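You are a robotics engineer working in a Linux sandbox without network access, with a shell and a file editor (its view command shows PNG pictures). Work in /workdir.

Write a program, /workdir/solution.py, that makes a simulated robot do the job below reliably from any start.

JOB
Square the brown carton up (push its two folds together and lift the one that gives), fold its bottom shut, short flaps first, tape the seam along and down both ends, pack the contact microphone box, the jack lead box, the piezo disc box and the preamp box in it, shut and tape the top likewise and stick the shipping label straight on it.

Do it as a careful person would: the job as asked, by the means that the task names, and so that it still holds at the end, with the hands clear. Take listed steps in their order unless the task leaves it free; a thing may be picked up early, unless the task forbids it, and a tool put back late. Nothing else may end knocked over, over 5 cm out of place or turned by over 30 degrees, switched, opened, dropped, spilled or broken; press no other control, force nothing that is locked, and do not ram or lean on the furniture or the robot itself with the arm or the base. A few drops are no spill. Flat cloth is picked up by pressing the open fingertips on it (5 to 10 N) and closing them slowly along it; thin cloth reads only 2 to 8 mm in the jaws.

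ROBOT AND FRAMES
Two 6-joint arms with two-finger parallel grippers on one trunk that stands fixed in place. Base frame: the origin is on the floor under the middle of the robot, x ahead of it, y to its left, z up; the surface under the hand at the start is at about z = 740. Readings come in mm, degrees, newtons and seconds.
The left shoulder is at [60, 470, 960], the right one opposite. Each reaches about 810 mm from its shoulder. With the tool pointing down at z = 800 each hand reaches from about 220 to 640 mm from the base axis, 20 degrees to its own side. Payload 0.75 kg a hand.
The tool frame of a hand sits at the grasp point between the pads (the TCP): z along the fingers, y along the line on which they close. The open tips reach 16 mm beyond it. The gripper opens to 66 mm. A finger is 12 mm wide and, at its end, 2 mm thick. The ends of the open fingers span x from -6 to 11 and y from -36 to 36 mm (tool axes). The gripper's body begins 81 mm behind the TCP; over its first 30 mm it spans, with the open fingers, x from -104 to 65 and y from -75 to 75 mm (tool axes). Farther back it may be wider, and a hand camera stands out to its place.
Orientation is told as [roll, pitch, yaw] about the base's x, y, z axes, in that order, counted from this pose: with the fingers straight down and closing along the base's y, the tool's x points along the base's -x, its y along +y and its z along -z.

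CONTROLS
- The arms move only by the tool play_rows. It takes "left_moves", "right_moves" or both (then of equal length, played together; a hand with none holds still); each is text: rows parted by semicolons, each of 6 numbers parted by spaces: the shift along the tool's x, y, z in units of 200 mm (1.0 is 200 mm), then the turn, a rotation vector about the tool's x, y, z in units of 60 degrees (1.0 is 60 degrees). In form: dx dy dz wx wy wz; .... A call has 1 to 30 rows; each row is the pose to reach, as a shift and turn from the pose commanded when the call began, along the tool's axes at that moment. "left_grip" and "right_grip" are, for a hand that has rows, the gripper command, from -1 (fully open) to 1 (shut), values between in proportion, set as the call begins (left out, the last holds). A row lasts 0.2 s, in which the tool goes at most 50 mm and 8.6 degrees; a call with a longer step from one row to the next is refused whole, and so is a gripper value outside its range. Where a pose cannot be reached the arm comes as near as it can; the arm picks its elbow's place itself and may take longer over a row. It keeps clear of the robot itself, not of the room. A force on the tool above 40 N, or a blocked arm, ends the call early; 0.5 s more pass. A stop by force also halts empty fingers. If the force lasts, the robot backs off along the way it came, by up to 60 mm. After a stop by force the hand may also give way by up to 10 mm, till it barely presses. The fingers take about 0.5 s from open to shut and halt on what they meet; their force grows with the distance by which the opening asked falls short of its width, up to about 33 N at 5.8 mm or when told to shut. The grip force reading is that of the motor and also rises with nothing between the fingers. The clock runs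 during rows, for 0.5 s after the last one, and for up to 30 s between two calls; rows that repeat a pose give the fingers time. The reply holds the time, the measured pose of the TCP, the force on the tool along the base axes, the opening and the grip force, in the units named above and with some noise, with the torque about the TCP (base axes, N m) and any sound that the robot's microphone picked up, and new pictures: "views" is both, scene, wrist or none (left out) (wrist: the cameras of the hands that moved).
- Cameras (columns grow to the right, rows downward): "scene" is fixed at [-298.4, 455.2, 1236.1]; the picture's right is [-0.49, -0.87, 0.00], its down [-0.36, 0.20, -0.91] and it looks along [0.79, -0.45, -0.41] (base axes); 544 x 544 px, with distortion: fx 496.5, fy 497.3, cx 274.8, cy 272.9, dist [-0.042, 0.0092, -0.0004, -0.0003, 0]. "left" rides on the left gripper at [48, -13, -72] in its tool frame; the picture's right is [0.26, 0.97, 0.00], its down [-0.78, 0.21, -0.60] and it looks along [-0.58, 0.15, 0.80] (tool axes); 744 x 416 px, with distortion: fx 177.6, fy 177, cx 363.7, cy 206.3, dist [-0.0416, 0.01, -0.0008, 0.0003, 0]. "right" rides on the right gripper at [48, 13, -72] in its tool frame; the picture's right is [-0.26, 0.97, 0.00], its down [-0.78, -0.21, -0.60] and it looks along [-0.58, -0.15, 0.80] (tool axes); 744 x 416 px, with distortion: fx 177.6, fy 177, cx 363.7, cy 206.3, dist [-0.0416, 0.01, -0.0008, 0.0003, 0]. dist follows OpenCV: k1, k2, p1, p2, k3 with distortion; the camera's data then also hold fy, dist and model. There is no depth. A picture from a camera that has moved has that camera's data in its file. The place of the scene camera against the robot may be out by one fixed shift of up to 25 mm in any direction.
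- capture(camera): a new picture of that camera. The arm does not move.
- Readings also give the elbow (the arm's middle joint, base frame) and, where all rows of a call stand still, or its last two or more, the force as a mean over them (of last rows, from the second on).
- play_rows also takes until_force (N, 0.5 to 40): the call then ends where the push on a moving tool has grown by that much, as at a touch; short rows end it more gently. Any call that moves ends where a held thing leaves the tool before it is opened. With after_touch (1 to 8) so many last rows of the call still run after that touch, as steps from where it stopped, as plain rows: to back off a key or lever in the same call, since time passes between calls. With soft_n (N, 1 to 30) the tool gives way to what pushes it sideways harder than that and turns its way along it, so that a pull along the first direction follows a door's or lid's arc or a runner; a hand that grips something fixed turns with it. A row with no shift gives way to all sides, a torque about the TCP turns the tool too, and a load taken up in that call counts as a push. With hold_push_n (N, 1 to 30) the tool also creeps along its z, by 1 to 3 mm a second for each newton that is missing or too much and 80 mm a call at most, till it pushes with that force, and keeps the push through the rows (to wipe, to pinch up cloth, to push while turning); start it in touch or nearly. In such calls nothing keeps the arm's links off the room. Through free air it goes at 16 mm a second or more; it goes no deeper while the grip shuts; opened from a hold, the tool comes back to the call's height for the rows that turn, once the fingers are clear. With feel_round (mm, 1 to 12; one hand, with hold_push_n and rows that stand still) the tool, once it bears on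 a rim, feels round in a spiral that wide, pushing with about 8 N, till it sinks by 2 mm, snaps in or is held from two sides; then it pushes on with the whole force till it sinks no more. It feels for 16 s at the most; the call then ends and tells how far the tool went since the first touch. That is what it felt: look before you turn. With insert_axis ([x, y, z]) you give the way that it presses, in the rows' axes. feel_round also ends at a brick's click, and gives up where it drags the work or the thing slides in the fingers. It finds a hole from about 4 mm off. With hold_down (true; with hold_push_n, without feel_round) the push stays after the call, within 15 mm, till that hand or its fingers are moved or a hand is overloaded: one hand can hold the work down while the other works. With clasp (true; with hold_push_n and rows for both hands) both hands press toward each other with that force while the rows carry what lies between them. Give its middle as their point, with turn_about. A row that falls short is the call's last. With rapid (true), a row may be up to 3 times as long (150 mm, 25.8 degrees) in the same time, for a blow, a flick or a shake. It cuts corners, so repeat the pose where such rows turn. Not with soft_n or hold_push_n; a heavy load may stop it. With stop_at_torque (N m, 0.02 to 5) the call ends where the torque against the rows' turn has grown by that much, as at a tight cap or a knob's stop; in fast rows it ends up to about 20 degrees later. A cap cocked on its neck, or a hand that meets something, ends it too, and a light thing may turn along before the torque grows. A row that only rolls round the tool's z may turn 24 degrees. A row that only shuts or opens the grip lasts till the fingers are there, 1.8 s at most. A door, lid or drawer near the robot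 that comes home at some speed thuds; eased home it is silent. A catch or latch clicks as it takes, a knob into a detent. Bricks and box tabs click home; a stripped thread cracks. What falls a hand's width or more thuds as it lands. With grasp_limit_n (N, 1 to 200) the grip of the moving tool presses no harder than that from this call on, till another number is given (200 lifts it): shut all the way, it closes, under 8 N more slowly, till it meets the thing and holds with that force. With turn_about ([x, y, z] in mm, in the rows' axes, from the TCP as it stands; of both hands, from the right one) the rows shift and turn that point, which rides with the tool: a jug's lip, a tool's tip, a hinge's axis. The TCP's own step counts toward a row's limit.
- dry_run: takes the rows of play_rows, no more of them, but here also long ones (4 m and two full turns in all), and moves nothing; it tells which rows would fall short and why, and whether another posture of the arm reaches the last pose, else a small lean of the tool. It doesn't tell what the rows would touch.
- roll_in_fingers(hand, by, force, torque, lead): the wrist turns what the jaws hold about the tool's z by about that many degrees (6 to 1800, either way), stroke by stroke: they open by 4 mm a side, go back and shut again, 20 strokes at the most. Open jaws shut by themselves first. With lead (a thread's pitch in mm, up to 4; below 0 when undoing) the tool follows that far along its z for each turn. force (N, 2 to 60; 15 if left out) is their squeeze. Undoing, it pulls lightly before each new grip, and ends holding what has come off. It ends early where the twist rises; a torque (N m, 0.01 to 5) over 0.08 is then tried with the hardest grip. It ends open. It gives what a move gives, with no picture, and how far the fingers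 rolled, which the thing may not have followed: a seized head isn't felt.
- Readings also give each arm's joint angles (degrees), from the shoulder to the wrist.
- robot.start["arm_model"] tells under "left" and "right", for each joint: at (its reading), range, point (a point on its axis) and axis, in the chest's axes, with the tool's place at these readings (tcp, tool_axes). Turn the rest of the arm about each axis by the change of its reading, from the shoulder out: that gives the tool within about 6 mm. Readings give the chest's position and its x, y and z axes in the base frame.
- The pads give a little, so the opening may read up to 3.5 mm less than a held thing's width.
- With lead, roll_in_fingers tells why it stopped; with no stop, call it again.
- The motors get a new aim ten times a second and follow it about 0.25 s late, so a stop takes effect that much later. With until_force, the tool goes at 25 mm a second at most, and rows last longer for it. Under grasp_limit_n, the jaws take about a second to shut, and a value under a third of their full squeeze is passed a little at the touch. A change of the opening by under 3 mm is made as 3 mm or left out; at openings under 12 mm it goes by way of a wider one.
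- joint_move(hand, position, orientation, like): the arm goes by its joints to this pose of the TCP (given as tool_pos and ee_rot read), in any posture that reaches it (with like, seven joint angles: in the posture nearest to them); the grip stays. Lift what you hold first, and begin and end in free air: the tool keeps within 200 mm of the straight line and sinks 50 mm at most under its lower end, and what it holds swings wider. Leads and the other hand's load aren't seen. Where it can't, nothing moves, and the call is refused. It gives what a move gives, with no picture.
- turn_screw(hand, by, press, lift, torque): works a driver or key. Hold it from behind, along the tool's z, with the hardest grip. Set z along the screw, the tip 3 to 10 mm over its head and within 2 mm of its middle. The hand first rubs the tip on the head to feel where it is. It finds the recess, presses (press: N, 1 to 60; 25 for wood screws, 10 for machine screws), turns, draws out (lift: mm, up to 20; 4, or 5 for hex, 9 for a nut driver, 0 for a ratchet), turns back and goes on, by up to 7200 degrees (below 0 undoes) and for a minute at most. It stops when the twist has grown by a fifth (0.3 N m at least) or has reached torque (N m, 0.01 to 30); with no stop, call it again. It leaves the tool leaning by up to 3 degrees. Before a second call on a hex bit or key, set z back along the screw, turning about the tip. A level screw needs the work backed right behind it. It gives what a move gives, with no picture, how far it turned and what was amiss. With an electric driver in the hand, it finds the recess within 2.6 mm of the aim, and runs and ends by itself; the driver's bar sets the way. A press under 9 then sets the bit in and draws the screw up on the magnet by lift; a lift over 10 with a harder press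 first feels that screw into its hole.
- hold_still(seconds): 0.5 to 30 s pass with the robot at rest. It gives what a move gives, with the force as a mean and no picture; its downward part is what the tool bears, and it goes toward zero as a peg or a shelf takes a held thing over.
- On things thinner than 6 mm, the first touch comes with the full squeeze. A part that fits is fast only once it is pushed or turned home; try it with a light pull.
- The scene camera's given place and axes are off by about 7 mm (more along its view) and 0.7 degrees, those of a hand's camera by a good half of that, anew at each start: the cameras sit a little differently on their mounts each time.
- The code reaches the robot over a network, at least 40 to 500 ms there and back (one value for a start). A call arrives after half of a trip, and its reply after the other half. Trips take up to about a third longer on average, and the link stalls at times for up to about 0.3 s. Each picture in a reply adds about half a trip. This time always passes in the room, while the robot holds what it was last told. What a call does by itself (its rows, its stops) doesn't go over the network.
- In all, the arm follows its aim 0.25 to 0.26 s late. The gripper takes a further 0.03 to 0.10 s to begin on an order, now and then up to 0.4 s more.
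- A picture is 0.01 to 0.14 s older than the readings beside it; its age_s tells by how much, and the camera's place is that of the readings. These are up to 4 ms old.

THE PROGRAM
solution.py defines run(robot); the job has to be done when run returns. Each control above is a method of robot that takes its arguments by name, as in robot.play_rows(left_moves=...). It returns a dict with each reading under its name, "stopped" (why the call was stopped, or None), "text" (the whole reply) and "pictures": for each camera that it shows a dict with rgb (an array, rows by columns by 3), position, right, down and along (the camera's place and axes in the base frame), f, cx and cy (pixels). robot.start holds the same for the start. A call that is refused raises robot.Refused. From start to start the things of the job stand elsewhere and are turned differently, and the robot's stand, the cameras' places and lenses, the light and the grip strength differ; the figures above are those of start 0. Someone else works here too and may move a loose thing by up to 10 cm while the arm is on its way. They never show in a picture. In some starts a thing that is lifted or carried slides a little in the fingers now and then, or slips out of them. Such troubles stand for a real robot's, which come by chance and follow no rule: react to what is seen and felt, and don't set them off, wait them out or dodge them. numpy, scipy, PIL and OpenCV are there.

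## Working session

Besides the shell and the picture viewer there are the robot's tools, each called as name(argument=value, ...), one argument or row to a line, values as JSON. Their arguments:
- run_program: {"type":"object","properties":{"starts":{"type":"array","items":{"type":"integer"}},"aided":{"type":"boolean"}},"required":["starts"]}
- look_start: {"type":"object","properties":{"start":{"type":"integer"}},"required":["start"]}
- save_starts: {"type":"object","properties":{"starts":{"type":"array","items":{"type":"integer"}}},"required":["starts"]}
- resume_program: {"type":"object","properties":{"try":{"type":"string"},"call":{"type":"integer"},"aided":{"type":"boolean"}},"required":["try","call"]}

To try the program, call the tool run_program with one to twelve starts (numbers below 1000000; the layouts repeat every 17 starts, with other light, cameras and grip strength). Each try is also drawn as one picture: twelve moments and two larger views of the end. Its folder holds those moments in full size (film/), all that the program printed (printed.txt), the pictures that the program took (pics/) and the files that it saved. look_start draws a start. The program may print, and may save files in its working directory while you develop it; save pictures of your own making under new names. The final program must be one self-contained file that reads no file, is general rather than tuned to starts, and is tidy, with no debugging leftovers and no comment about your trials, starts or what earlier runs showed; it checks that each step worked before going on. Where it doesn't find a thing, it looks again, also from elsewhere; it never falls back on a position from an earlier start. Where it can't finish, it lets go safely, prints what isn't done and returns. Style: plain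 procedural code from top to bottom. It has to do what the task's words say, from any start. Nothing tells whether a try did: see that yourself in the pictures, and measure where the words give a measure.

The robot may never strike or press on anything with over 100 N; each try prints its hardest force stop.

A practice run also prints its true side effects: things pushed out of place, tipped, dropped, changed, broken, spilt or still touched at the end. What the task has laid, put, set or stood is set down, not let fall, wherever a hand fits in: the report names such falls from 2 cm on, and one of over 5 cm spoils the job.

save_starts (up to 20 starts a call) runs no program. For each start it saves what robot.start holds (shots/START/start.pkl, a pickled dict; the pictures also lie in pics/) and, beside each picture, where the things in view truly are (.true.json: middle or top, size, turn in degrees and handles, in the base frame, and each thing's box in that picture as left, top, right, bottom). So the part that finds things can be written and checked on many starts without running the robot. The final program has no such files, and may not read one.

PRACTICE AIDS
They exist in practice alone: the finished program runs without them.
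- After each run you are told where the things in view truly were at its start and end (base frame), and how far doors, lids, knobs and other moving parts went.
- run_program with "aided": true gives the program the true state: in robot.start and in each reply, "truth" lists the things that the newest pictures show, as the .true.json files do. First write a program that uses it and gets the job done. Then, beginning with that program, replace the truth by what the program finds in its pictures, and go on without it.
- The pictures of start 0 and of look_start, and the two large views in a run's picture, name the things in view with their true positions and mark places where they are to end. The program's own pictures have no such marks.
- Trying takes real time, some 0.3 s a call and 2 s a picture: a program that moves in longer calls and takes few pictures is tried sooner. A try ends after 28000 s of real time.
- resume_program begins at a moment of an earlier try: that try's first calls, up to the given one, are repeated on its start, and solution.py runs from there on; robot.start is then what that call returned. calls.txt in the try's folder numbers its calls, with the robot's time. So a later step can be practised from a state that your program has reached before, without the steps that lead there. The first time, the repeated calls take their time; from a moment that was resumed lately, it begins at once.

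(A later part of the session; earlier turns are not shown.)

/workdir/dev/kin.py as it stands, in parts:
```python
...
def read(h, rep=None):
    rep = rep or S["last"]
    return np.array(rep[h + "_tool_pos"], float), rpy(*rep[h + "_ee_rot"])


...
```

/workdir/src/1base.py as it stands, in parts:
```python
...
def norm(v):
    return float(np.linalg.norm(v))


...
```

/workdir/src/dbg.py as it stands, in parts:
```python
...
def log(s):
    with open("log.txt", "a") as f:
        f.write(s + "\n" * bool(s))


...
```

View /workdir/v/m.png

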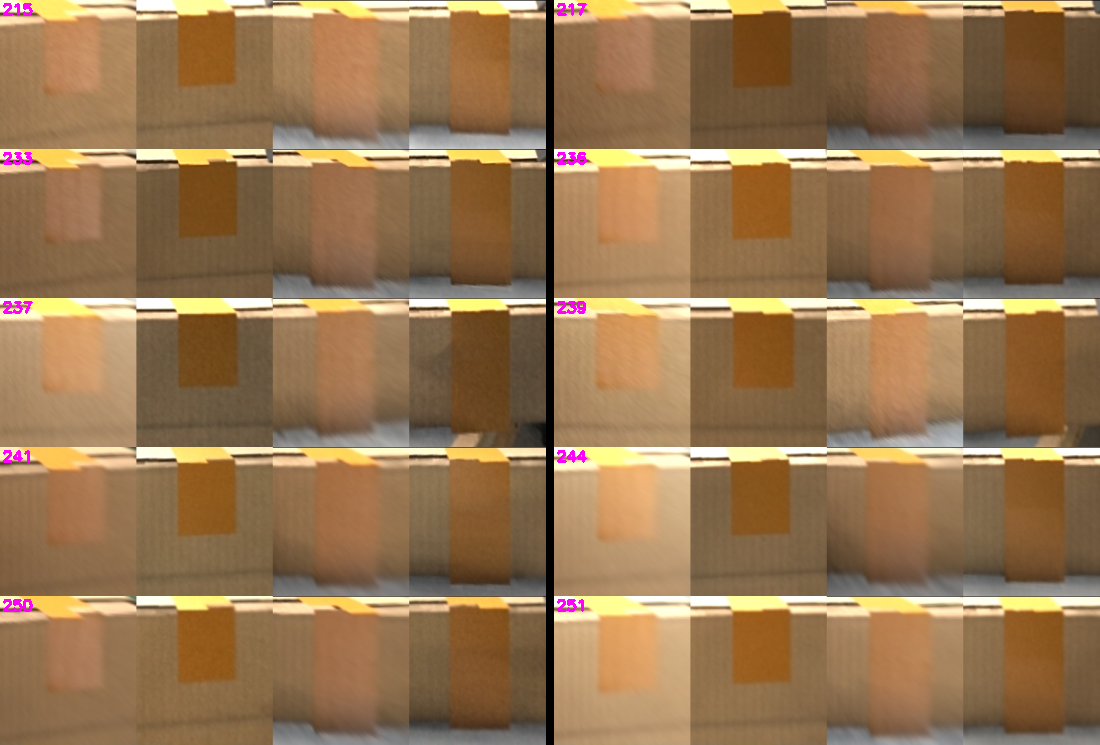

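```bash
cd /workdir && cat src/91label.py src/90pack.py
```

```text
# ---------------------------------------------------------------- the label

LABEL_IN_HAND = dict(x=4, y=4, z=4, phi=5, roll=3, pitch=7)
NIP, DROOP, ASIDE = 47, 37, -35


def nip(at, phi, turn, pitch=25):
    """The pose of jaws that lie one above the other at a point of the label, whose length runs along phi."""
    return tip(at, about_z(phi) @ about_y(pitch) @ about_z(turn) @ frame(EX, -EY))


def pick_label():
    """Pinch the edge of the label that overhangs its feeder and peel it off. Gives the fingers' turn from its length."""
    label = find("label", FLAT, ["right"])
    phi, edge = label["phi"], middle_of("label") - NIP * heading(label["phi"])

    def poses(turn, pitch, back, up):
        return {"right": nip(edge - back * heading(phi) + up * EZ, phi, turn, pitch)}

    def course(turn, pitch):
        return [(turn, pitch, *key) for key in ((20, 45), (20, 0), (0, -1), (8, 15), (15, 48))] + [(turn, 25, -35, 130)]

    def merit(keys):
        return min(headroom(paths_of(poses, keys), 26, "label"), 12) - abs(keys[0][0] + 10) / 6 - keys[0][1] / 3

    keys = max((course(turn, pitch) for turn in range(-40, 1, 10) for pitch in (25, 31, 37)), key=merit)
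    turn = keys[0][0]
    log("turn %d %d" % keys[0][:2]); why(paths_of(poses, keys), 26, "label")  #dbg
    reach(paths_of(poses, keys), {"right": 26})
    for part in (keys[:2], keys[1:3]):
        glide(poses, part, 5)
        settle(["right"])
    grip(["right"], 0, 4)
    show("nipped", ["right"]); true_label()  #dbg
    glide(poses, keys[2:], 7)
    (p, R), hanging = nip(ZERO, 0, turn), about_y(DROOP)
    take("right", "label", (poses(*keys[2])["right"], aim("right")), (R.T @ (NIP * hanging[:, 0] - p), R.T @ hanging))
    return turn


def show_label(turn):
    """Hang the label over the front flap and look at it. Tells whether it showed in the hand."""
    top, u, v = carton_top()
    reach({"right": [nip(top + ASIDE * v + along * u + height * EZ, bearing(u), turn) for along, height in ((-28, 85), (-48, 12))]})
    settle(["right"])
    for view in ((210, -14, 55), (260, 5, 60), (240, -30, 45)):
        turn_to({"left": (top + ASIDE * v + 40 * EZ, *view)})
        if look_in_hand("right", "label", LABEL_IN_HAND, ["left", "scene"]):
            return True
    return False


def lay_label():
    """Set the hanging label straight, and lower it from its far end on."""
    locate("carton", [snap("left"), snap("scene")], SHUT)
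    (top, u, v), (p, R), (place, axes) = carton_top(), aim("right"), S["grasp"]["right"]
    R = about_z(wrap(bearing(u) + 90 - bearing(R @ axes[:, 1]))) @ R
    start = tip(top + (ASIDE - (R @ (place - 16 * EZ)) @ v) * v - 28 * u + 2 * EZ, R)
    go({"right": shifted(start, 75 * EZ)}, 8)
    settle(["right"], 1)
    true_label()  #dbg
    for back, height in ((0, 58), (-16, 30), (-20, 10)):
        go({"right": shifted(start, back * u + height * EZ)}, 5)
        true_label()  #dbg
    WORLD["label"] = dict(zip("xyz", top + ASIDE * v + 2 * EZ), phi=bearing(u), roll=0, pitch=0)


def press_label():
    """Pin the label with the left hand, draw the right one out, and press the label down all along."""
    top, u, v = carton_top()

    def poses(along, height, force):
        return {"left": tip(top + along * u + ASIDE * v + height * EZ, frame(-EZ * cosd(40) - u * sind(40), u))}

    def dab(along):
        glide(poses, [(along, 16, 0), (along, 4, 0), (along, 4, 9), (along, 4, 9)], 3, lambda *key: {"left": -key[2] * EZ})

    empty("right")
    reach(paths_of(poses, [(25, 60, 0), (-48, 4, 0)]), {"left": 40})
    go(poses(20, 16, 0), 12)
    settle(["left"])
    dab(20)
    grip(["right"], 14)
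    go({"right": shifted(aim("right"), -28 * u + 3 * EZ)}, 5)
    go({"right": shifted(aim("right"), -50 * u - 60 * v + 60 * EZ)}, 16)
    for last, along in zip((20, 50, 35, 5, -10, -24, -37), (50, 35, 5, -10, -24, -37, -50)):
        glide(poses, [(last, 4, 9), (last, 4, 0), (last, 18, 0), (along, 16, 0)], 2, lambda *key: {"left": -key[2] * EZ})
        dab(along)
        true_label()  #dbg
    withdraw(["left"], 70 * EZ)


# ---------------------------------------------------------------- turning over and packing

SLOTS = {"contact microphone box": (35, 0, -15, 16, 0), "jack lead box": (-35, 0, 15, 16, 0),
         "piezo disc box": (42, 90, 10, 12, 36), "preamp box": (-37, -90, -10, 12, 32)}
BOX_IN_HAND = dict(x=5, y=1, z=4, phi=2, roll=2, pitch=6)
FLOOR = TABLE + 7.5


def cradle(place, flip):
    """Cradle two opposite corners in the open jaws and carry the carton to (x, y, phi).

    With flip it is rolled half a turn about that diagonal on the way, onto its taped end.
    """
    c, corner = WORLD["carton"], V(LONG / 2 + CARD, SHORT / 2 + CARD)
    skew, z = bearing(corner), TABLE + (CARD + DEEP) / 2 if flip else c["z"]

    def poses(x, y, z, diagonal, roll, gap, force):
        T, pitch, hands = spin(roll * heading(diagonal)), 32 * cosd(roll) if flip else 55, {}
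        for h in HANDS:
            out, up = SIDE[h] * T @ heading(diagonal + skew - 45), T @ EZ
            edge = V(x, y, z) + (-28 if flip else 22) * up + SIDE[h] * norm(corner) * heading(diagonal)
            hands[h] = tip(edge + out * (gap - 33 + 6 * abs(sind(pitch))), frame(-out * cosd(pitch) - up * sind(pitch), up))
        return hands

    def pushes(*key):
        return {h: -SIDE[h] * key[-1] * heading(key[3]) for h in HANDS}

    def stations(pose, *keys):
        return [(*np.add(pose, (0, 0, up, 0, 0)), gap, force) for up, gap, force in keys]

    def span():  #dbg
        return norm(np.subtract(*[where(h)[0] for h in HANDS])) - norm(np.subtract(*[aim(h)[0] for h in HANDS]))  #dbg

    now, end = (c["x"], c["y"], c["z"], c["phi"] - skew, 0), (*place[:2], z, place[2] + (skew if flip else -skew), 180 * flip)
    clasp = stations(now, (60, 45, 0), (0, 45, 0), (0, 0, 0), (0, 0, 10))
    air = [(400, -15, 935, 100, angle, 0, 10) for angle in range(0, 181, 15)] if flip else stations(now, (18, 0, 10))
    down = stations(end, (18, 0, 10), (-5, 0, 10), (0, 0, 0), (16, 42, 0), (70, 46, 0))
    why(paths_of(poses, clasp + air + down), 66, "carton")  #dbg
    if not reach_for("carton", SHUT, paths_of(poses, clasp + air + down), 66):
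        return
    glide(poses, clasp, 6, pushes)
    show("clasp %.0f" % span())  #dbg
    glide(poses, clasp[-1:] + air[:1], 8, pushes)
    show("up %.0f" % span())  #dbg
    if flip:
        glide(poses, air, 2, pushes)
        show("rolled %.0f" % span())  #dbg
        c.update(z=z, **flaps("upper", 0, 0, 0, 0), **flaps("lower", 90, 90, 90, 90))
    glide(poses, air[-1:] + down[:1], 13, pushes)
    glide(poses, down, 5, pushes)
    c.update(zip(("x", "y", "phi"), place))


def spread_long_flaps(place):
    """Pinch the long flaps, turn the carton to (x, y, phi) by them, and bend them outward to make room for the hand."""
    c = WORLD["carton"]

    def poses(x, y, phi, lift, angle, radius, lean, along, width, *forces):
        hands = {}
        for h in HANDS:
            u, out = SIDE[h] * heading(phi), SIDE[h] * heading(phi - 90)
            hinge = V(x, y, c["z"] + DEEP / 2 + lift) + (SHORT + CARD) / 2 * out + along * u
            up, side = EZ * cosd(lean) + out * sind(lean), out * cosd(lean) - EZ * sind(lean)
            hands[h] = tip(on_flap(hinge, out, angle, radius, -min(width, 2)) + width / 2 * side, frame(-up * cosd(20) - u * sind(20), u))
        return hands

    def pushes(*key):
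        return {h: SIDE[h] * key[-2] * heading(key[2] - 90) - key[-1] * EZ for h in HANDS}

    now = (c["x"], c["y"], c["phi"])
    keys = [(*now, 0, 0, 105, 0, 45, 0, 0, 0), (*now, 0, 0, 50, 0, 45, 0, 0, 0), (*now, 6, 0, 50, 0, 45, 0, 0, 0), (*place, 6, 0, 50, 0, 45, 0, 0, 0)]
    keys += [(*place, *key) for key in (
        (-2, 0, 50, 0, 45, 0, 0, 0), (0, 9, 54, 0, 45, 30, 0, 0), (0, 9, 54, 0, 0, 30, 0, 0), (0, -14, 54, 10, 0, 30, 3, 0),
        (0, -38, 54, 24, 0, 30, 4, 2), (0, -60, 54, 28, 0, 30, 2, 4), (0, -85, 56, 25, 0, 30, 0, 5), (0, -105, 56, 15, 0, 30, -1, 5),
        (0, -60, 56, 15, 0, 30, 0, 0), (0, -25, 105, 15, 0, 30, 0, 0))]
    if not reach_for("carton", UPRIGHT, paths_of(poses, keys), 40):
        return
    glide(poses, keys[:2], 5)
    grip(HANDS, 0)
    show("pinch")  #dbg
    if min(map(opening, HANDS)) < 1:
        grip(HANDS, 40)
        withdraw(HANDS, 55 * EZ)
        return
    glide(poses, keys[1:3], 2)
    glide(poses, keys[2:4], 12)
    glide(poses, keys[3:5], 4)
    grip(HANDS, 30)
    glide(poses, keys[4:], 5, pushes)
    c.update(zip(("x", "y", "phi"), place), upper0=-50, upper2=-50)


def pitched(roll, pitch):
    """Tool axes that point down, leaning about the x axis by roll and toward it by pitch."""
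    return spin(roll * EX) @ frame(V(-sind(pitch), 0, -cosd(pitch)), EX)


def slot_pose(name):
    """The tool's pose that sets the held box down in its slot. The hand leans clear of the carton's wall."""
    (top, u, v), (across, turn, roll, pitch, under), (place, axes) = carton_top(), SLOTS[name], S["grasp"]["left"]
    R = about_z(bearing(u) + turn) @ pitched(roll, pitch)
    return level(top, FLOOR + under + np.abs(R @ axes)[2] @ BOXES[name] / 2) + across * v - R @ place, R


def box_grasp(name):
    """The tool's pose for the best grip across a box's width."""
    (p, R), height, choices = pose_of(WORLD[name]), BOXES[name][2], []
    for turn, roll, pitch in ((a, b, c) for a in (0, 180) for b in (0, -12, 12) for c in (6, 15, 24)):
        grasp = tip(p + R[:, 2] * (height / 2 - min(height - 9 - abs(roll) / 2, 22)), R @ about_z(turn) @ pitched(roll, pitch))
        path = [shifted(grasp, -70 * grasp[1][:, 2]), grasp, shifted(grasp, 80 * EZ)]
        q = posture("left", path)
        if q is not None:
            room = min(headroom({"left": path}, 66, name), finger_room(grasp, 66, name))
            choices.append((2 * min(room, 6) - abs(pitch - 15) / 3 - abs(roll) / 2 - abs(q[5]) / 30 + min(q[2] - 55, 0) / 2, grasp))
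    if not choices:
        raise Failed("the %s is out of reach" % name)
    log("  grasp score %.0f" % max(c[0] for c in choices))  #dbg
    return max(choices, key=lambda choice: choice[0])[1]


def pick_box(name):
    """Pick a box up with the left hand. Tells whether it is in the jaws."""
    h = "left"
    find(name, LOOSE, [h])
    for _ in range(3):
        grasp, (p, R) = box_grasp(name), pose_of(WORLD[name])
        held = R.T @ (grasp[0] - p), R.T @ grasp[1]
        reach({h: [shifted(grasp, -70 * grasp[1][:, 2]), grasp, shifted(grasp, 80 * EZ)]}, {h: 66})
        settle([h])
        if not locate(name, [snap(h), snap("scene")], LOOSE):
            return False
        if norm(middle_of(name) - p) < 10 and angle_between(pose_of(WORLD[name])[1], R) < 12:
            break
    p, R = pose_of(WORLD[name])
    grasp = p + R @ held[0], R @ held[1]
    go({h: shifted(grasp, -35 * grasp[1][:, 2])}, 14)
    settle([h])
    if go({h: grasp}, 7):
        grip([h], 0, 6, grasp_limit_n=14)
    show("held", [h])  #dbg
    if not holds(h, BOXES[name][1]):
        grip([h], 66)
    withdraw([h], 80 * EZ)
    if not holds(h, BOXES[name][1]):
        return False
    take(h, name, (grasp, aim(h)), (grasp[1].T @ (p - grasp[0]), grasp[1].T @ R))
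    return True


def put_box(name):
    """Set the held box down in its slot. Tells whether it was still in the jaws by then."""
    h, width, (across, turn) = "left", BOXES[name][1], SLOTS[name][:2]
    put, (top, u, v) = slot_pose(name), carton_top()
    above = level(top, 910) + 25 * u + across / 3 * v, put[1]
    reach({h: [above, put]})
    settle([h])
    look_in_hand(h, name, BOX_IN_HAND, [h, "right"])
    locate("carton", [snap(camera) for camera in ("right", "scene")], UPRIGHT)
    if holds(h, width):
        put = slot_pose(name)
        empty(h); why({h: [shifted(put, 50 * EZ), put]}, width + 7, *BOXES); carry(h, name, S["grasp"][h])  #dbg
        go({h: shifted(put, -42 * put[1][:, 2] * cosd(turn) + 36 * EZ * abs(sind(turn)))}, 16)
        settle([h])
        go({h: put}, 6)
        show("put", [h])  #dbg
    held = holds(h, width)
    release(h, FLOOR + SLOTS[name][4] + BOXES[name][2] / 2)
    grip([h], width + 7, grasp_limit_n=200)
    go({h: shifted(aim(h), -40 * put[1][:, 2])}, 10)
    go({h: above})
    locate(name, [snap(h), snap("right")], LOOSE, 0)
    return held
```

```bash
cd /workdir && cat src/4route.py src/3shapes.py; grep -h -A3 "^turn " runs/116_*/log.txt runs/108_*/log.txt | grep "turn\|nipped\|reach" | cut -c1-150
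```

```text
# ---------------------------------------------------------------- moves through free air

FINGER_BALLS = V((3, 2, 12, 6), (2, 6, -2, 9), (0, 11, -20, 14), (-6, 15, -48, 16), (18, 15, -52, 16), (2, 14, -70, 18))
HAND_BALLS = V(*[(0, y, -96, 26) for y in (-56, -28, 0, 28, 56)], (-83, 0, -104, 32), (-45, 0, -110, 20),
               (30, 0, -100, 20), (0, 0, -135, 38), (0, 0, -170, 36), (0, 0, -200, 40))
FIXTURES = [(block(3000, 3000, 100), V(0, 0, TABLE - 50), np.eye(3)), (block(550, 1400, 200), V(-100, 0, 738), np.eye(3)),
            (drum(85, 250), V(60, 470, 920), np.eye(3)), (drum(85, 250), V(60, -470, 920), np.eye(3))]
SIDE_WALL = (block(3000, 100, 2000), V(0, -688, 1000), np.eye(3))
CLEARANCE = 18


def camera_place(h):
    return V(48, -13 * SIDE[h], -72)


def balls(h, q, width=None):
    """Balls (x, y, z, radius) that cover a hand, what it holds and its arm."""
    elbow, wrist, p, R = chain(h, q)
    finger = FINGER_BALLS + V(0, (opening(h) if width is None else width) / 2, 0, 0)
    hand = np.vstack([finger, finger * V(1, -1, 1, 1), HAND_BALLS, np.r_[camera_place(h), 22], S["held"][h]])
    corner = shoulder(h) + 300 * about_z(-SIDE[h] * q[0]) @ V(sind(q[1]), 0, cosd(q[1]))
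    arm = between([wrist, elbow], 6) + [corner] + between([corner, shoulder(h)], 6)[:2]
    return np.vstack([np.c_[p + hand[:, :3] @ R.T, hand[:, 3]], np.c_[arm, np.full(len(arm), 42)]])


def obstacles(props=True):
    parts = FIXTURES + (S["props"] + [SIDE_WALL]) * props
    return planes(parts + [part for name in WORLD for part in parts_of(name, WORLD[name])])


def gaps(ours, solids):
    """The distance from a set of balls to each of the solids."""
    normals, offsets, firsts = solids
    return (np.maximum.reduceat(ours[:, :3] @ normals.T - offsets, firsts, axis=1) - ours[:, 3:]).min(axis=0)


def apart(ours, theirs):
    return (np.linalg.norm(ours[:, None, :3] - theirs[:, :3], axis=2) - ours[:, 3:] - theirs[:, 3]).min()


def joint_steps(h, a, b):
    poses = [fk(h, a + (b - a) * t) for t in np.linspace(0, 1, 9)]
    pace = 0.7 if S["holding"][h] else 1
    return int(max(np.abs(b - a).max() / 8, *(steps(u, v, 36 / 8, 7 / 8) for u, v in zip(poses, poses[1:]))) / pace) + 1


def route(h, goal, width, beside):
    """Joint angles along a free way to the goal, while the other arm stands at `beside`; None if there is none."""
    solids, theirs, start = obstacles(), balls(other(h), beside), S["q"][h]

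    def room(q):
        ours = balls(h, q, width)
        return np.r_[gaps(ours, solids), apart(ours, theirs) - 10]

    if room(goal)[-1] < 0:
        return None
    need = np.minimum(np.minimum(room(start), room(goal)), CLEARANCE) - 2
    chance = np.random.default_rng(0)
    for attempt in range(400):
        stops = [start, goal]
        if attempt:
            size = 30 + min(attempt, 200)
            stops[1:1] = [ik(h, shifted(fk(h, q), size * (0.6 * chance.normal(size=3) + V(-0.2, 0.3 * SIDE[h], 1))), q) for q in stops]
            if any(q is None or q[2] < min(start[2], goal[2], 45) for q in stops):
                continue
            stops[1:3] = [q + chance.normal(size=6) * attempt / 12 for q in stops[1:3]]
        plan = [a + (b - a) * t for a, b in zip(stops, stops[1:]) for t in eased(joint_steps(h, a, b))]
        if all(allowed(h, q) and np.all(room(q) >= need) for q in plan):
            return plan
    return None


def schedule(goals, widths):
    """Plans that bring the arms to their goals, together or else one after the other; None if there are none."""
    if len(goals) == 2:
        plans = {h: route(h, goals[h], widths[h], goals[other(h)]) for h in HANDS}
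        if all(plans.values()):
            n = max(map(len, plans.values()))
            plans = {h: [S["q"][h]] + plan + plan[-1:] * (n - len(plan)) for h, plan in plans.items()}
            room = [apart(*(balls(h, plans[h][i], widths[h]) for h in HANDS)) for i in range(n + 1)]
            if min(room) >= min(room[0], room[-1], 2 * CLEARANCE) - 2:
                return [{h: plan[1:] for h, plan in plans.items()}]
    for order in (list(goals), list(goals)[::-1]):
        besides = (S["q"][other(order[0])], goals[order[0]])
        turns = [{h: route(h, goals[h], widths[h], beside)} for h, beside in zip(order, besides)]
        if all(plan for plans in turns for plan in plans.values()):
            return turns
    return None


def swing(goals, grips=None):
    """Take one or both arms through free air to the given joint angles."""
    grips = grips or {}
    if any(q is None for q in goals.values()):
        raise Failed("an arm has no posture for the next step")
    widths = {h: max(opening(h), grips.get(h, 0)) for h in HANDS}
    for attempt in range(4):
        for h in goals:
            if not S["anchored"][h]:
                anchor(h)
            S["trim"][h], S["push"][h] = np.zeros(6), ZERO
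        turns = schedule(goals, widths)
        for h in HANDS:
            if turns is None and len(goals) == 2:
                for plans in schedule({h: parked(h)}, widths) or []:
                    drive(plans)
                turns = schedule(goals, widths)
        if turns is None:
            raise Failed("there is no free way for the arms")
        if all(drive(plans, {h: grips[h] for h in plans if h in grips}) for plans in turns):
            astray = [h for h in goals if norm(where(h)[0] - aim(h)[0]) > 24 or angle_between(where(h)[1], aim(h)[1]) > 5]
            if attempt > 1 or not astray:
                return
            log("  ASTRAY %s" % [(h, lag(h).round(), round(angle_between(where(h)[1], aim(h)[1]))) for h in astray])  #dbg
            for h in astray:
                resync(h)
    raise Failed("an arm is stopped on its way")


def reach(paths, grips=None):
    """Swing to the first pose of each path, in a posture that serves the whole path."""
    swing({h: posture(h, path) for h, path in paths.items()}, grips)


def viewpoint(h, beside, target, distance, azimuth=0, elevation=70, roll=0):
    """Joint angles for a look at the target, from as near the wanted direction as the arm can get.

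    The azimuth counts from the arm's shoulder toward the far side of the table. The other arm stands at `beside`.
    """
    home, solids, theirs = bearing(shoulder(h) - target), obstacles(), balls(other(h), beside, 66)
    for lower, share, more in ((a, b, c) for b in (1, 0.5, 0) for c in (0, 50, 100) for a in range(0, 36, 5)):
        up = elevation - lower
        away = heading(home - SIDE[h] * azimuth * share) * cosd(up) + EZ * sind(up)
        R = frame(-away, heading(home) - 0.5 * EZ) @ about_z(roll * SIDE[h] * share) @ frame(V(-0.22, 0.06 * SIDE[h], 1), EX).T
        q = posture(h, [(target + (distance + more) * away - R @ camera_place(h), R)])
        if q is not None and q[2] > 35:
            ours = balls(h, q, 66)
            if gaps(ours, solids).min() > CLEARANCE and apart(ours, theirs) > 50:
                return q
    return None


def turn_to(views):
    """Bring the hands' cameras to their views, each given by the arguments of viewpoint."""
    goals = {}
    for h, view in views.items():
        q = viewpoint(h, goals.get(other(h), parked(other(h)) if other(h) in views else S["q"][other(h)]), *view)
        goals[h] = parked(h) if q is None else q
    swing(goals)


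def parked(h):
    return branches(h, (V(340, 330 * SIDE[h], 1000), frame(-EZ, -EX)))[0]


# ---------------------------------------------------------------- shapes of things

def solid(corners):
    """A convex body: its faces' planes, which of them are broad enough to show, and points along its edges."""
    corners = np.array(corners, float)
    hull, marks = ConvexHull(corners), []
    faces, numbers = np.unique(hull.equations.round(5), axis=0, return_inverse=True)
    for a, triangle, neighbours in zip(numbers.ravel(), hull.simplices, hull.neighbors):
        for k, b in enumerate(numbers.ravel()[neighbours]):
            start, end = corners[np.delete(triangle, k)]
            if a < b and norm(end - start) > 5:
                shares = np.linspace(0, 1, 2 * int(norm(end - start) // 9 + 1) + 1)[1::2]
                marks += [(start + t * (end - start), unit(end - start), (a, b)) for t in shares]
    points, ways, pairs = map(np.array, zip(*marks))
    depths = np.ptp(corners @ faces[:, :3].T, axis=0)
    return dict(normals=faces[:, :3], reach=-faces[:, 3], broad=(depths < 4) | (depths.min() > 4),
                points=points, ways=ways, faces=pairs)


def block(x, y, z):
    return solid([(a * x, b * y, c * z) for a in (-0.5, 0.5) for b in (-0.5, 0.5) for c in (-0.5, 0.5)])


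def drum(radius, height):
    return solid([radius * heading(a) + b * height * EZ for a in range(0, 360, 15) for b in (-0.5, 0.5)])


LONG, SHORT, DEEP, FLAP, CARD = 210.0, 150.0, 96.0, 76.0, 3.5
WALLS = (block(LONG, CARD, DEEP), block(SHORT, CARD, DEEP - 8))
FLAPS = (block(LONG - 4, CARD, FLAP), block(SHORT - 4, CARD, FLAP))
BOXES = {"contact microphone box": (78, 52, 36), "jack lead box": (84, 50, 32),
         "piezo disc box": (62, 48, 28), "preamp box": (66, 46, 34)}
BOX_SHAPES = {name: block(*size) for name, size in BOXES.items()}
ROLL, HANDLE, ROLLER = drum(54.5, 48), block(128, 22, 30), V(186.5, -33, 0)
LABEL = block(114, 76, 0.2)
LEAFLET = solid([(x, y, z) for x, z in ((235, 0), (400, 270), (560, 270), (560, 0)) for y in (-250, 230)])
FINGER = [solid([(x, y, z) for xs, ys, z in ends for x in xs for y in ys]) for ends in (
    (((-2, 9), (0, 2), 16), ((-20, 20), (3, 22), -35)), (((-20, 26), (3, 26), -40), ((-24, 34), (4, 28), -66)))]


def finger_parts(pose, width):
    p, R = pose
    return [(shape, p + s * width / 2 * R[:, 1], R * V(1, s, 1)) for s in (-1, 1) for shape in FINGER]


def flaps(end, *angles):
    return {"%s%d" % (end, i): angle for i, angle in enumerate(angles)}


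def carton_parts(c):
    """The carton's panels. Its sides count back, left, front, right; flaps are shut at 90 and open at 0."""
    R = about_z(c["phi"]) @ spin(EX * (c["tilt"] - 90))
    z = c["z"] if c["tilt"] else TABLE + CARD + SHORT / 2 * sind(c["theta"])
    middle, a, b = V(c["x"], c["y"], z), LONG / 2 * EX, SHORT / 2 * heading(c["theta"])
    parts = []
    for i, (to_wall, along) in enumerate(((-b, a), (a, b), (b, -a), (-a, -b))):
        along = unit(along)
        out = np.cross(along, EZ)
        wall = to_wall + CARD / 2 * out
        parts.append((WALLS[i % 2], middle + R @ wall, R @ np.column_stack([along, -out, EZ])))
        for up, angle in ((EZ, c["upper%d" % i]), (-EZ, c["lower%d" % i])):
            way = up * cosd(angle) - out * sind(angle)
            hinge = wall + up * (DEEP / 2 - 4 * (i % 2))
            parts.append((FLAPS[i % 2], middle + R @ (hinge + FLAP / 2 * way),
                          R @ np.column_stack([along, np.cross(way, along), way])))
    return parts


def pose_of(thing):
    p, R = thing.get("base", (ZERO, np.eye(3)))
    return p + R @ V(thing["x"], thing["y"], thing["z"]), R @ about_z(thing["phi"]) @ spin(V(thing["roll"], thing["pitch"], 0))


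def parts_of(name, thing):
    """The solids that make up a thing, each as (shape, position, axes)."""
    if name == "carton":
        return carton_parts(thing)
    p, R = pose_of(thing)
    if name == "gun":
        return [(ROLL, p + R @ V(81, 27, 0), R), (HANDLE, p + R @ V(-44, 0, 0), R)]
    return [(LABEL if name == "label" else BOX_SHAPES[name], p, R)]


def planes(parts):
    """The faces of all the parts as normals and offsets, and where each part's faces begin."""
    normals = [shape["normals"] @ R.T for shape, p, R in parts]
    offsets = [shape["reach"] + n @ p for (shape, p, R), n in zip(parts, normals)]
    return np.vstack(normals), np.concatenate(offsets), np.cumsum([0] + [len(n) for n in normals[:-1]])


def edge_points(parts):
    return np.vstack([p + shape["points"] @ R.T for shape, p, R in parts])


def distance_between(ours, theirs):
    return min(gaps(np.c_[edge_points(a), edge_points(a)[:, 0] * 0], planes(b)).min() for a, b in ((ours, theirs), (theirs, ours)))


turn -30 37
nipped t=1096.2 | r [374,-510,825] off [-1,-1,1] F [-10,2,9] w 5.7
turn -30 31
nipped t=1034.2 | r [353,-429,823] off [1,-1,2] F [-8,0,6] w 4.7
turn -10 25
   !! 1128.4 right hand out of reach, approached as far as the arm can: row 4 (row 4: the arm can't take that pose from this posture; short by 
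nipped t=1142.1 | r [392,-468,822] off [0,0,1] F [-9,1,3] w 3.5
turn -10 25
   !! 1098.8 right hand out of reach, approached as far as the arm can: row 3 (row 3: the arm can't take that pose from this posture; short by 
nipped t=1117.1 | r [396,-412,823] off [0,0,3] F [-4,2,2] w 2.5
turn -30 25
nipped t=1068.2 | r [397,-486,824] off [1,0,2] F [-2,0,5] w 2.6
turn -10 25
   !! 1009.5 right hand out of reach, approached as far as the arm can: row 18 (row 18: the arm can't take that pose from this posture; short b
nipped t=1022.3 | r [435,-476,828] off [4,-1,8] F [-9,-1,5] w 0.0
turn -10 25
nipped t=1067.3 | r [384,-411,823] off [0,-1,2] F [-9,0,8] w 2.6
turn -30 25
nipped t=1235.2 | r [374,-431,821] off [-1,-1,0] F [-2,2,5] w 3.2
turn -10 25
nipped t=1089.8 | r [392,-467,825] off [1,0,4] F [-10,0,7] w 2.0
turn -30 31
nipped t=1291.8 | r [351,-427,825] off [1,0,3] F [-8,-1,6] w 4.1
turn -10 25
nipped t=1330.6 | r [390,-468,821] off [-1,0,0] F [-8,1,1] w 3.9
turn -30 31
nipped t=1331.8 | r [351,-428,825] off [1,0,4] F [-3,2,4] w 3.9
turn -10 25
nipped t=1046.7 | r [391,-425,825] off [2,-1,5] F [-11,-1,11] w 1.6
turn -30 25
   !! 1742.4 right hand out of reach, approached as far as the arm can: row 4 (row 4: the arm can't take that pose from this posture; short by 
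nipped t=1758.4 | r [398,-487,829] off [3,0,7] F [-9,1,8] w 0.3
turn -30 25
nipped t=1161.0 | r [364,-441,827] off [1,-1,6] F [-8,-2,13] w 1.5
turn -10 25
   !! 1700.8 right hand out of reach, approached as far as the arm can: row 17 (row 17: the arm can't take that pose from this posture; short b
nipped t=1715.6 | r [435,-475,829] off [4,0,8] F [0,-1,1] w 0.0
turn -10 25
nipped t=1233.6 | r [437,-421,822] off [-1,0,0] F [-10,-2,8] w 2.4
turn -10 25
nipped t=1160.1 | r [384,-412,822] off [0,0,1] F [-9,0,5] w 3.0
turn -20 25
nipped t=1145.5 | r [371,-412,828] off [1,-1,7] F [-12,-2,9] w 1.0
turn -20 25
nipped t=1035.1 | r [383,-423,829] off [2,0,7] F [-4,-2,4] w 0.7
turn -30 25
nipped t=2146.1 | r [375,-429,825] off [1,1,3] F [-5,0,4] w 2.5
```

```bash
cd /workdir && grep -B3 "MOVED\|DROPPED\|SLID\|DRAG" runs/09[2-9]_*/log.txt runs/10*/log.txt runs/11*/log.txt 2>/dev/null | grep "MOVED\|DROPPED\|SLID\|DRAG" | cut -c6-120; python3 dev/final.py; wc solution.py; awk 'length>140' solution.py | wc -l
```

```text
099_start40/log.txt:  DROPPED gun
099_start45/log.txt:  DROPPED gun
099_start45/log.txt:  DROPPED gun
104_start45/log.txt:  DRAG along -48
105_start45/log.txt:  DROPPED jack lead box
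107_start216/log.txt:  DROPPED gun
107_start220/log.txt:  MOVED [  1. -10.  -1.]
107_start220/log.txt:  MOVED [ 1. -9. -1.]
108_start234/log.txt:  DROPPED gun
108_start234/log.txt:  DRAG along -84
108_start242/log.txt:  SLID [-12.  -1.   4.]
undefined: []
unused: ['_', 'fit', 'run']
  settle ['_']
  contour ['p']
  middle_of ['R', 'shape']
  locate ['fit']
  fit_scene ['phi']
  hold_long_flaps ['v']
  catch_up ['_']
  tape_seam ['_']
  look_at_seam ['u']
  tails_show ['v']
  pick_box ['_']
  lay_label ['p']
  square_up ['_']
  fold_short_flaps ['_']
  with_gun ['_']
  turn_upright ['_']
  pack ['_']
  stick_label ['_']
  choose_cant ['cant']
2034 lines, 88131 chars, longest 150
 2034 12484 88131 solution.py
2
```

```bash
cd /workdir && cat > dev/moved.py <<'E'
import sys,re,glob,numpy as np
for d in sorted(d for r in sys.argv[1:] for d in glob.glob("runs/%s*"%r)):
    try: T=open(d+"/log.txt").read()
    except FileNotFoundError: continue
    last={}
    for m in re.finditer(r"see#(\d+) (contac|jack l|piezo |preamp|gun|label) ([\d.]+)\*? \[(-?\d+),(-?\d+),(-?\d+)\]",T):
        p=np.array(m.groups()[3:],float)
        if p[2]<700 or float(m[3])<0.55: continue
        n=m[2]
        if n in last and 14<np.linalg.norm(p-last[n][0])<125: print(d[5:],n,last[n][1],"->",m[1],last[n][0],p)
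        last[n]=(p,m[1])
E
python3 dev/moved.py 084 088 092 099 104 105 107 108 116
```

```text
088_start5 contac 89 -> 91 [533. 407. 767.] [439. 383. 767.]
088_start8 gun 203 -> 205 [ 404. -289.  768.] [ 426. -277.  768.]
099_start40 gun 58 -> 73 [ 392. -273.  769.] [ 392. -348.  768.]
099_start45 gun 64 -> 66 [ 401. -386.  770.] [ 372. -448.  772.]
099_start45 gun 68 -> 78 [ 373. -448.  771.] [ 392. -389.  772.]
104_start45 gun 4 -> 8 [ 401. -387.  770.] [ 359. -436.  772.]
104_start45 gun 10 -> 12 [ 359. -436.  772.] [ 400. -388.  772.]
105_start18 jack l 103 -> 105 [507. 255. 767.] [526. 320. 767.]
108_start234 gun 153 -> 166 [ 404. -278.  768.] [ 367. -356.  769.]
108_start234 gun 168 -> 170 [ 368. -354.  769.] [ 403. -282.  769.]
108_start240 preamp 121 -> 123 [370. 234. 761.] [383. 151. 757.]
108_start244 piezo  193 -> 195 [556. 288. 760.] [534. 345. 761.]
108_start244 piezo  195 -> 197 [534. 345. 761.] [529. 361. 762.]
108_start244 gun 245 -> 263 [ 384. -279.  770.] [ 439. -271.  770.]
```

```bash
cd /workdir && awk 'length>136 {print FILENAME": "length": "$0}' solution.py; cat dev/final.py | head -40
```

```text
solution.py: 138:         parts = np.maximum(parts, np.maximum(np.ceil(slow), [steps(a, b, pace, 8.3) for a, b in zip(poses[h], poses[h][1:])])).astype(int)
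solution.py: 139:     out *= (np.sign(np.sum(out * (project(view, points[ids] + outward) - pixels), axis=1)) / (np.linalg.norm(out, axis=1) + 1e-9))[:, None]
solution.py: 137:         [(48, 0, 0, 27, 3, 5, 3), (66, 0, 0, 30, 8, 2, 2), (44, 0, 0, 27, 3, 0, 0), (22, 0, 0, 25, -2, 0, 0), (22, 6, 10, 25, -2, 0, 0)],
solution.py: 141:     keys = [(*now, 36), (*now, 22), (*now, 0), (*now, 10), (x, y, 90, (c["theta"] + 90) / 2, 10), (x, y, 92, 90, 10), (x, y, 95, beyond, 10),
solution.py: 138:     outline = course + [(-wall - 22, -TAIL, -40), (-wall, lid, -20), (0, lid, -12), (wall, lid, 45), (wall, -TAIL, 57), (wall, -TAIL, 30)]
solution.py: 138:             hands[h] = tip(on_flap(hinge, out, angle, radius, -min(width, 2)) + width / 2 * side, frame(-up * cosd(20) - u * sind(20), u))
solution.py: 150:     keys = [(*now, 0, 0, 105, 0, 45, 0, 0, 0), (*now, 0, 0, 50, 0, 45, 0, 0, 0), (*now, 6, 0, 50, 0, 45, 0, 0, 0), (*place, 6, 0, 50, 0, 45, 0, 0, 0)]
"""Build the final solution.py from src/, without the debugging lines."""
import glob, re, ast, builtins
text = "\n\n".join(open(f).read().strip("\n") + "\n" for f in sorted(glob.glob("/workdir/src/[1-9]*.py")))
text = text.replace("    work(0)  #dbg\n\n\ndef work(first):  #dbg\n", "")
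text = "".join(l for l in text.splitlines(True) if not l.rstrip().endswith("#dbg"))
text = re.sub(r"\n{4,}", "\n\n\n", text)
text = re.sub(r"\n\n\n+(?= )", "\n\n", text)
open("/workdir/solution.py", "w").write(text)
tree = ast.parse(text)
loads = [n.id for n in ast.walk(tree) if isinstance(n, ast.Name) and isinstance(n.ctx, ast.Load)]
stores = {n.id for n in ast.walk(tree) if isinstance(n, ast.Name) and isinstance(n.ctx, ast.Store)}
stores |= {n.name for n in ast.walk(tree) if isinstance(n, (ast.FunctionDef, ast.ClassDef, ast.ExceptHandler)) and n.name}
args = {n.arg for n in ast.walk(tree) if isinstance(n, ast.arg)}
imports = {a.asname or a.name for n in ast.walk(tree) if isinstance(n, (ast.Import, ast.ImportFrom)) for a in n.names}
print("undefined:", sorted(set(loads) - stores - args - imports - set(dir(builtins))))
print("unused:", sorted((stores | imports) - set(loads)))
for f in ast.walk(tree):
    if isinstance(f, ast.FunctionDef):
        l = {n.id for n in ast.walk(f) if isinstance(n, ast.Name) and isinstance(n.ctx, ast.Load)}
        s = {n.id for n in ast.walk(f) if isinstance(n, ast.Name) and isinstance(n.ctx, ast.Store)} | {n.name for n in ast.walk(f) if isinstance(n, ast.FunctionDef) and n is not f}
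        if s - l: print(" ", f.name, sorted(s - l))
print(len(text.splitlines()), "lines,", len(text), "chars, longest", max(map(len, text.splitlines())))
```

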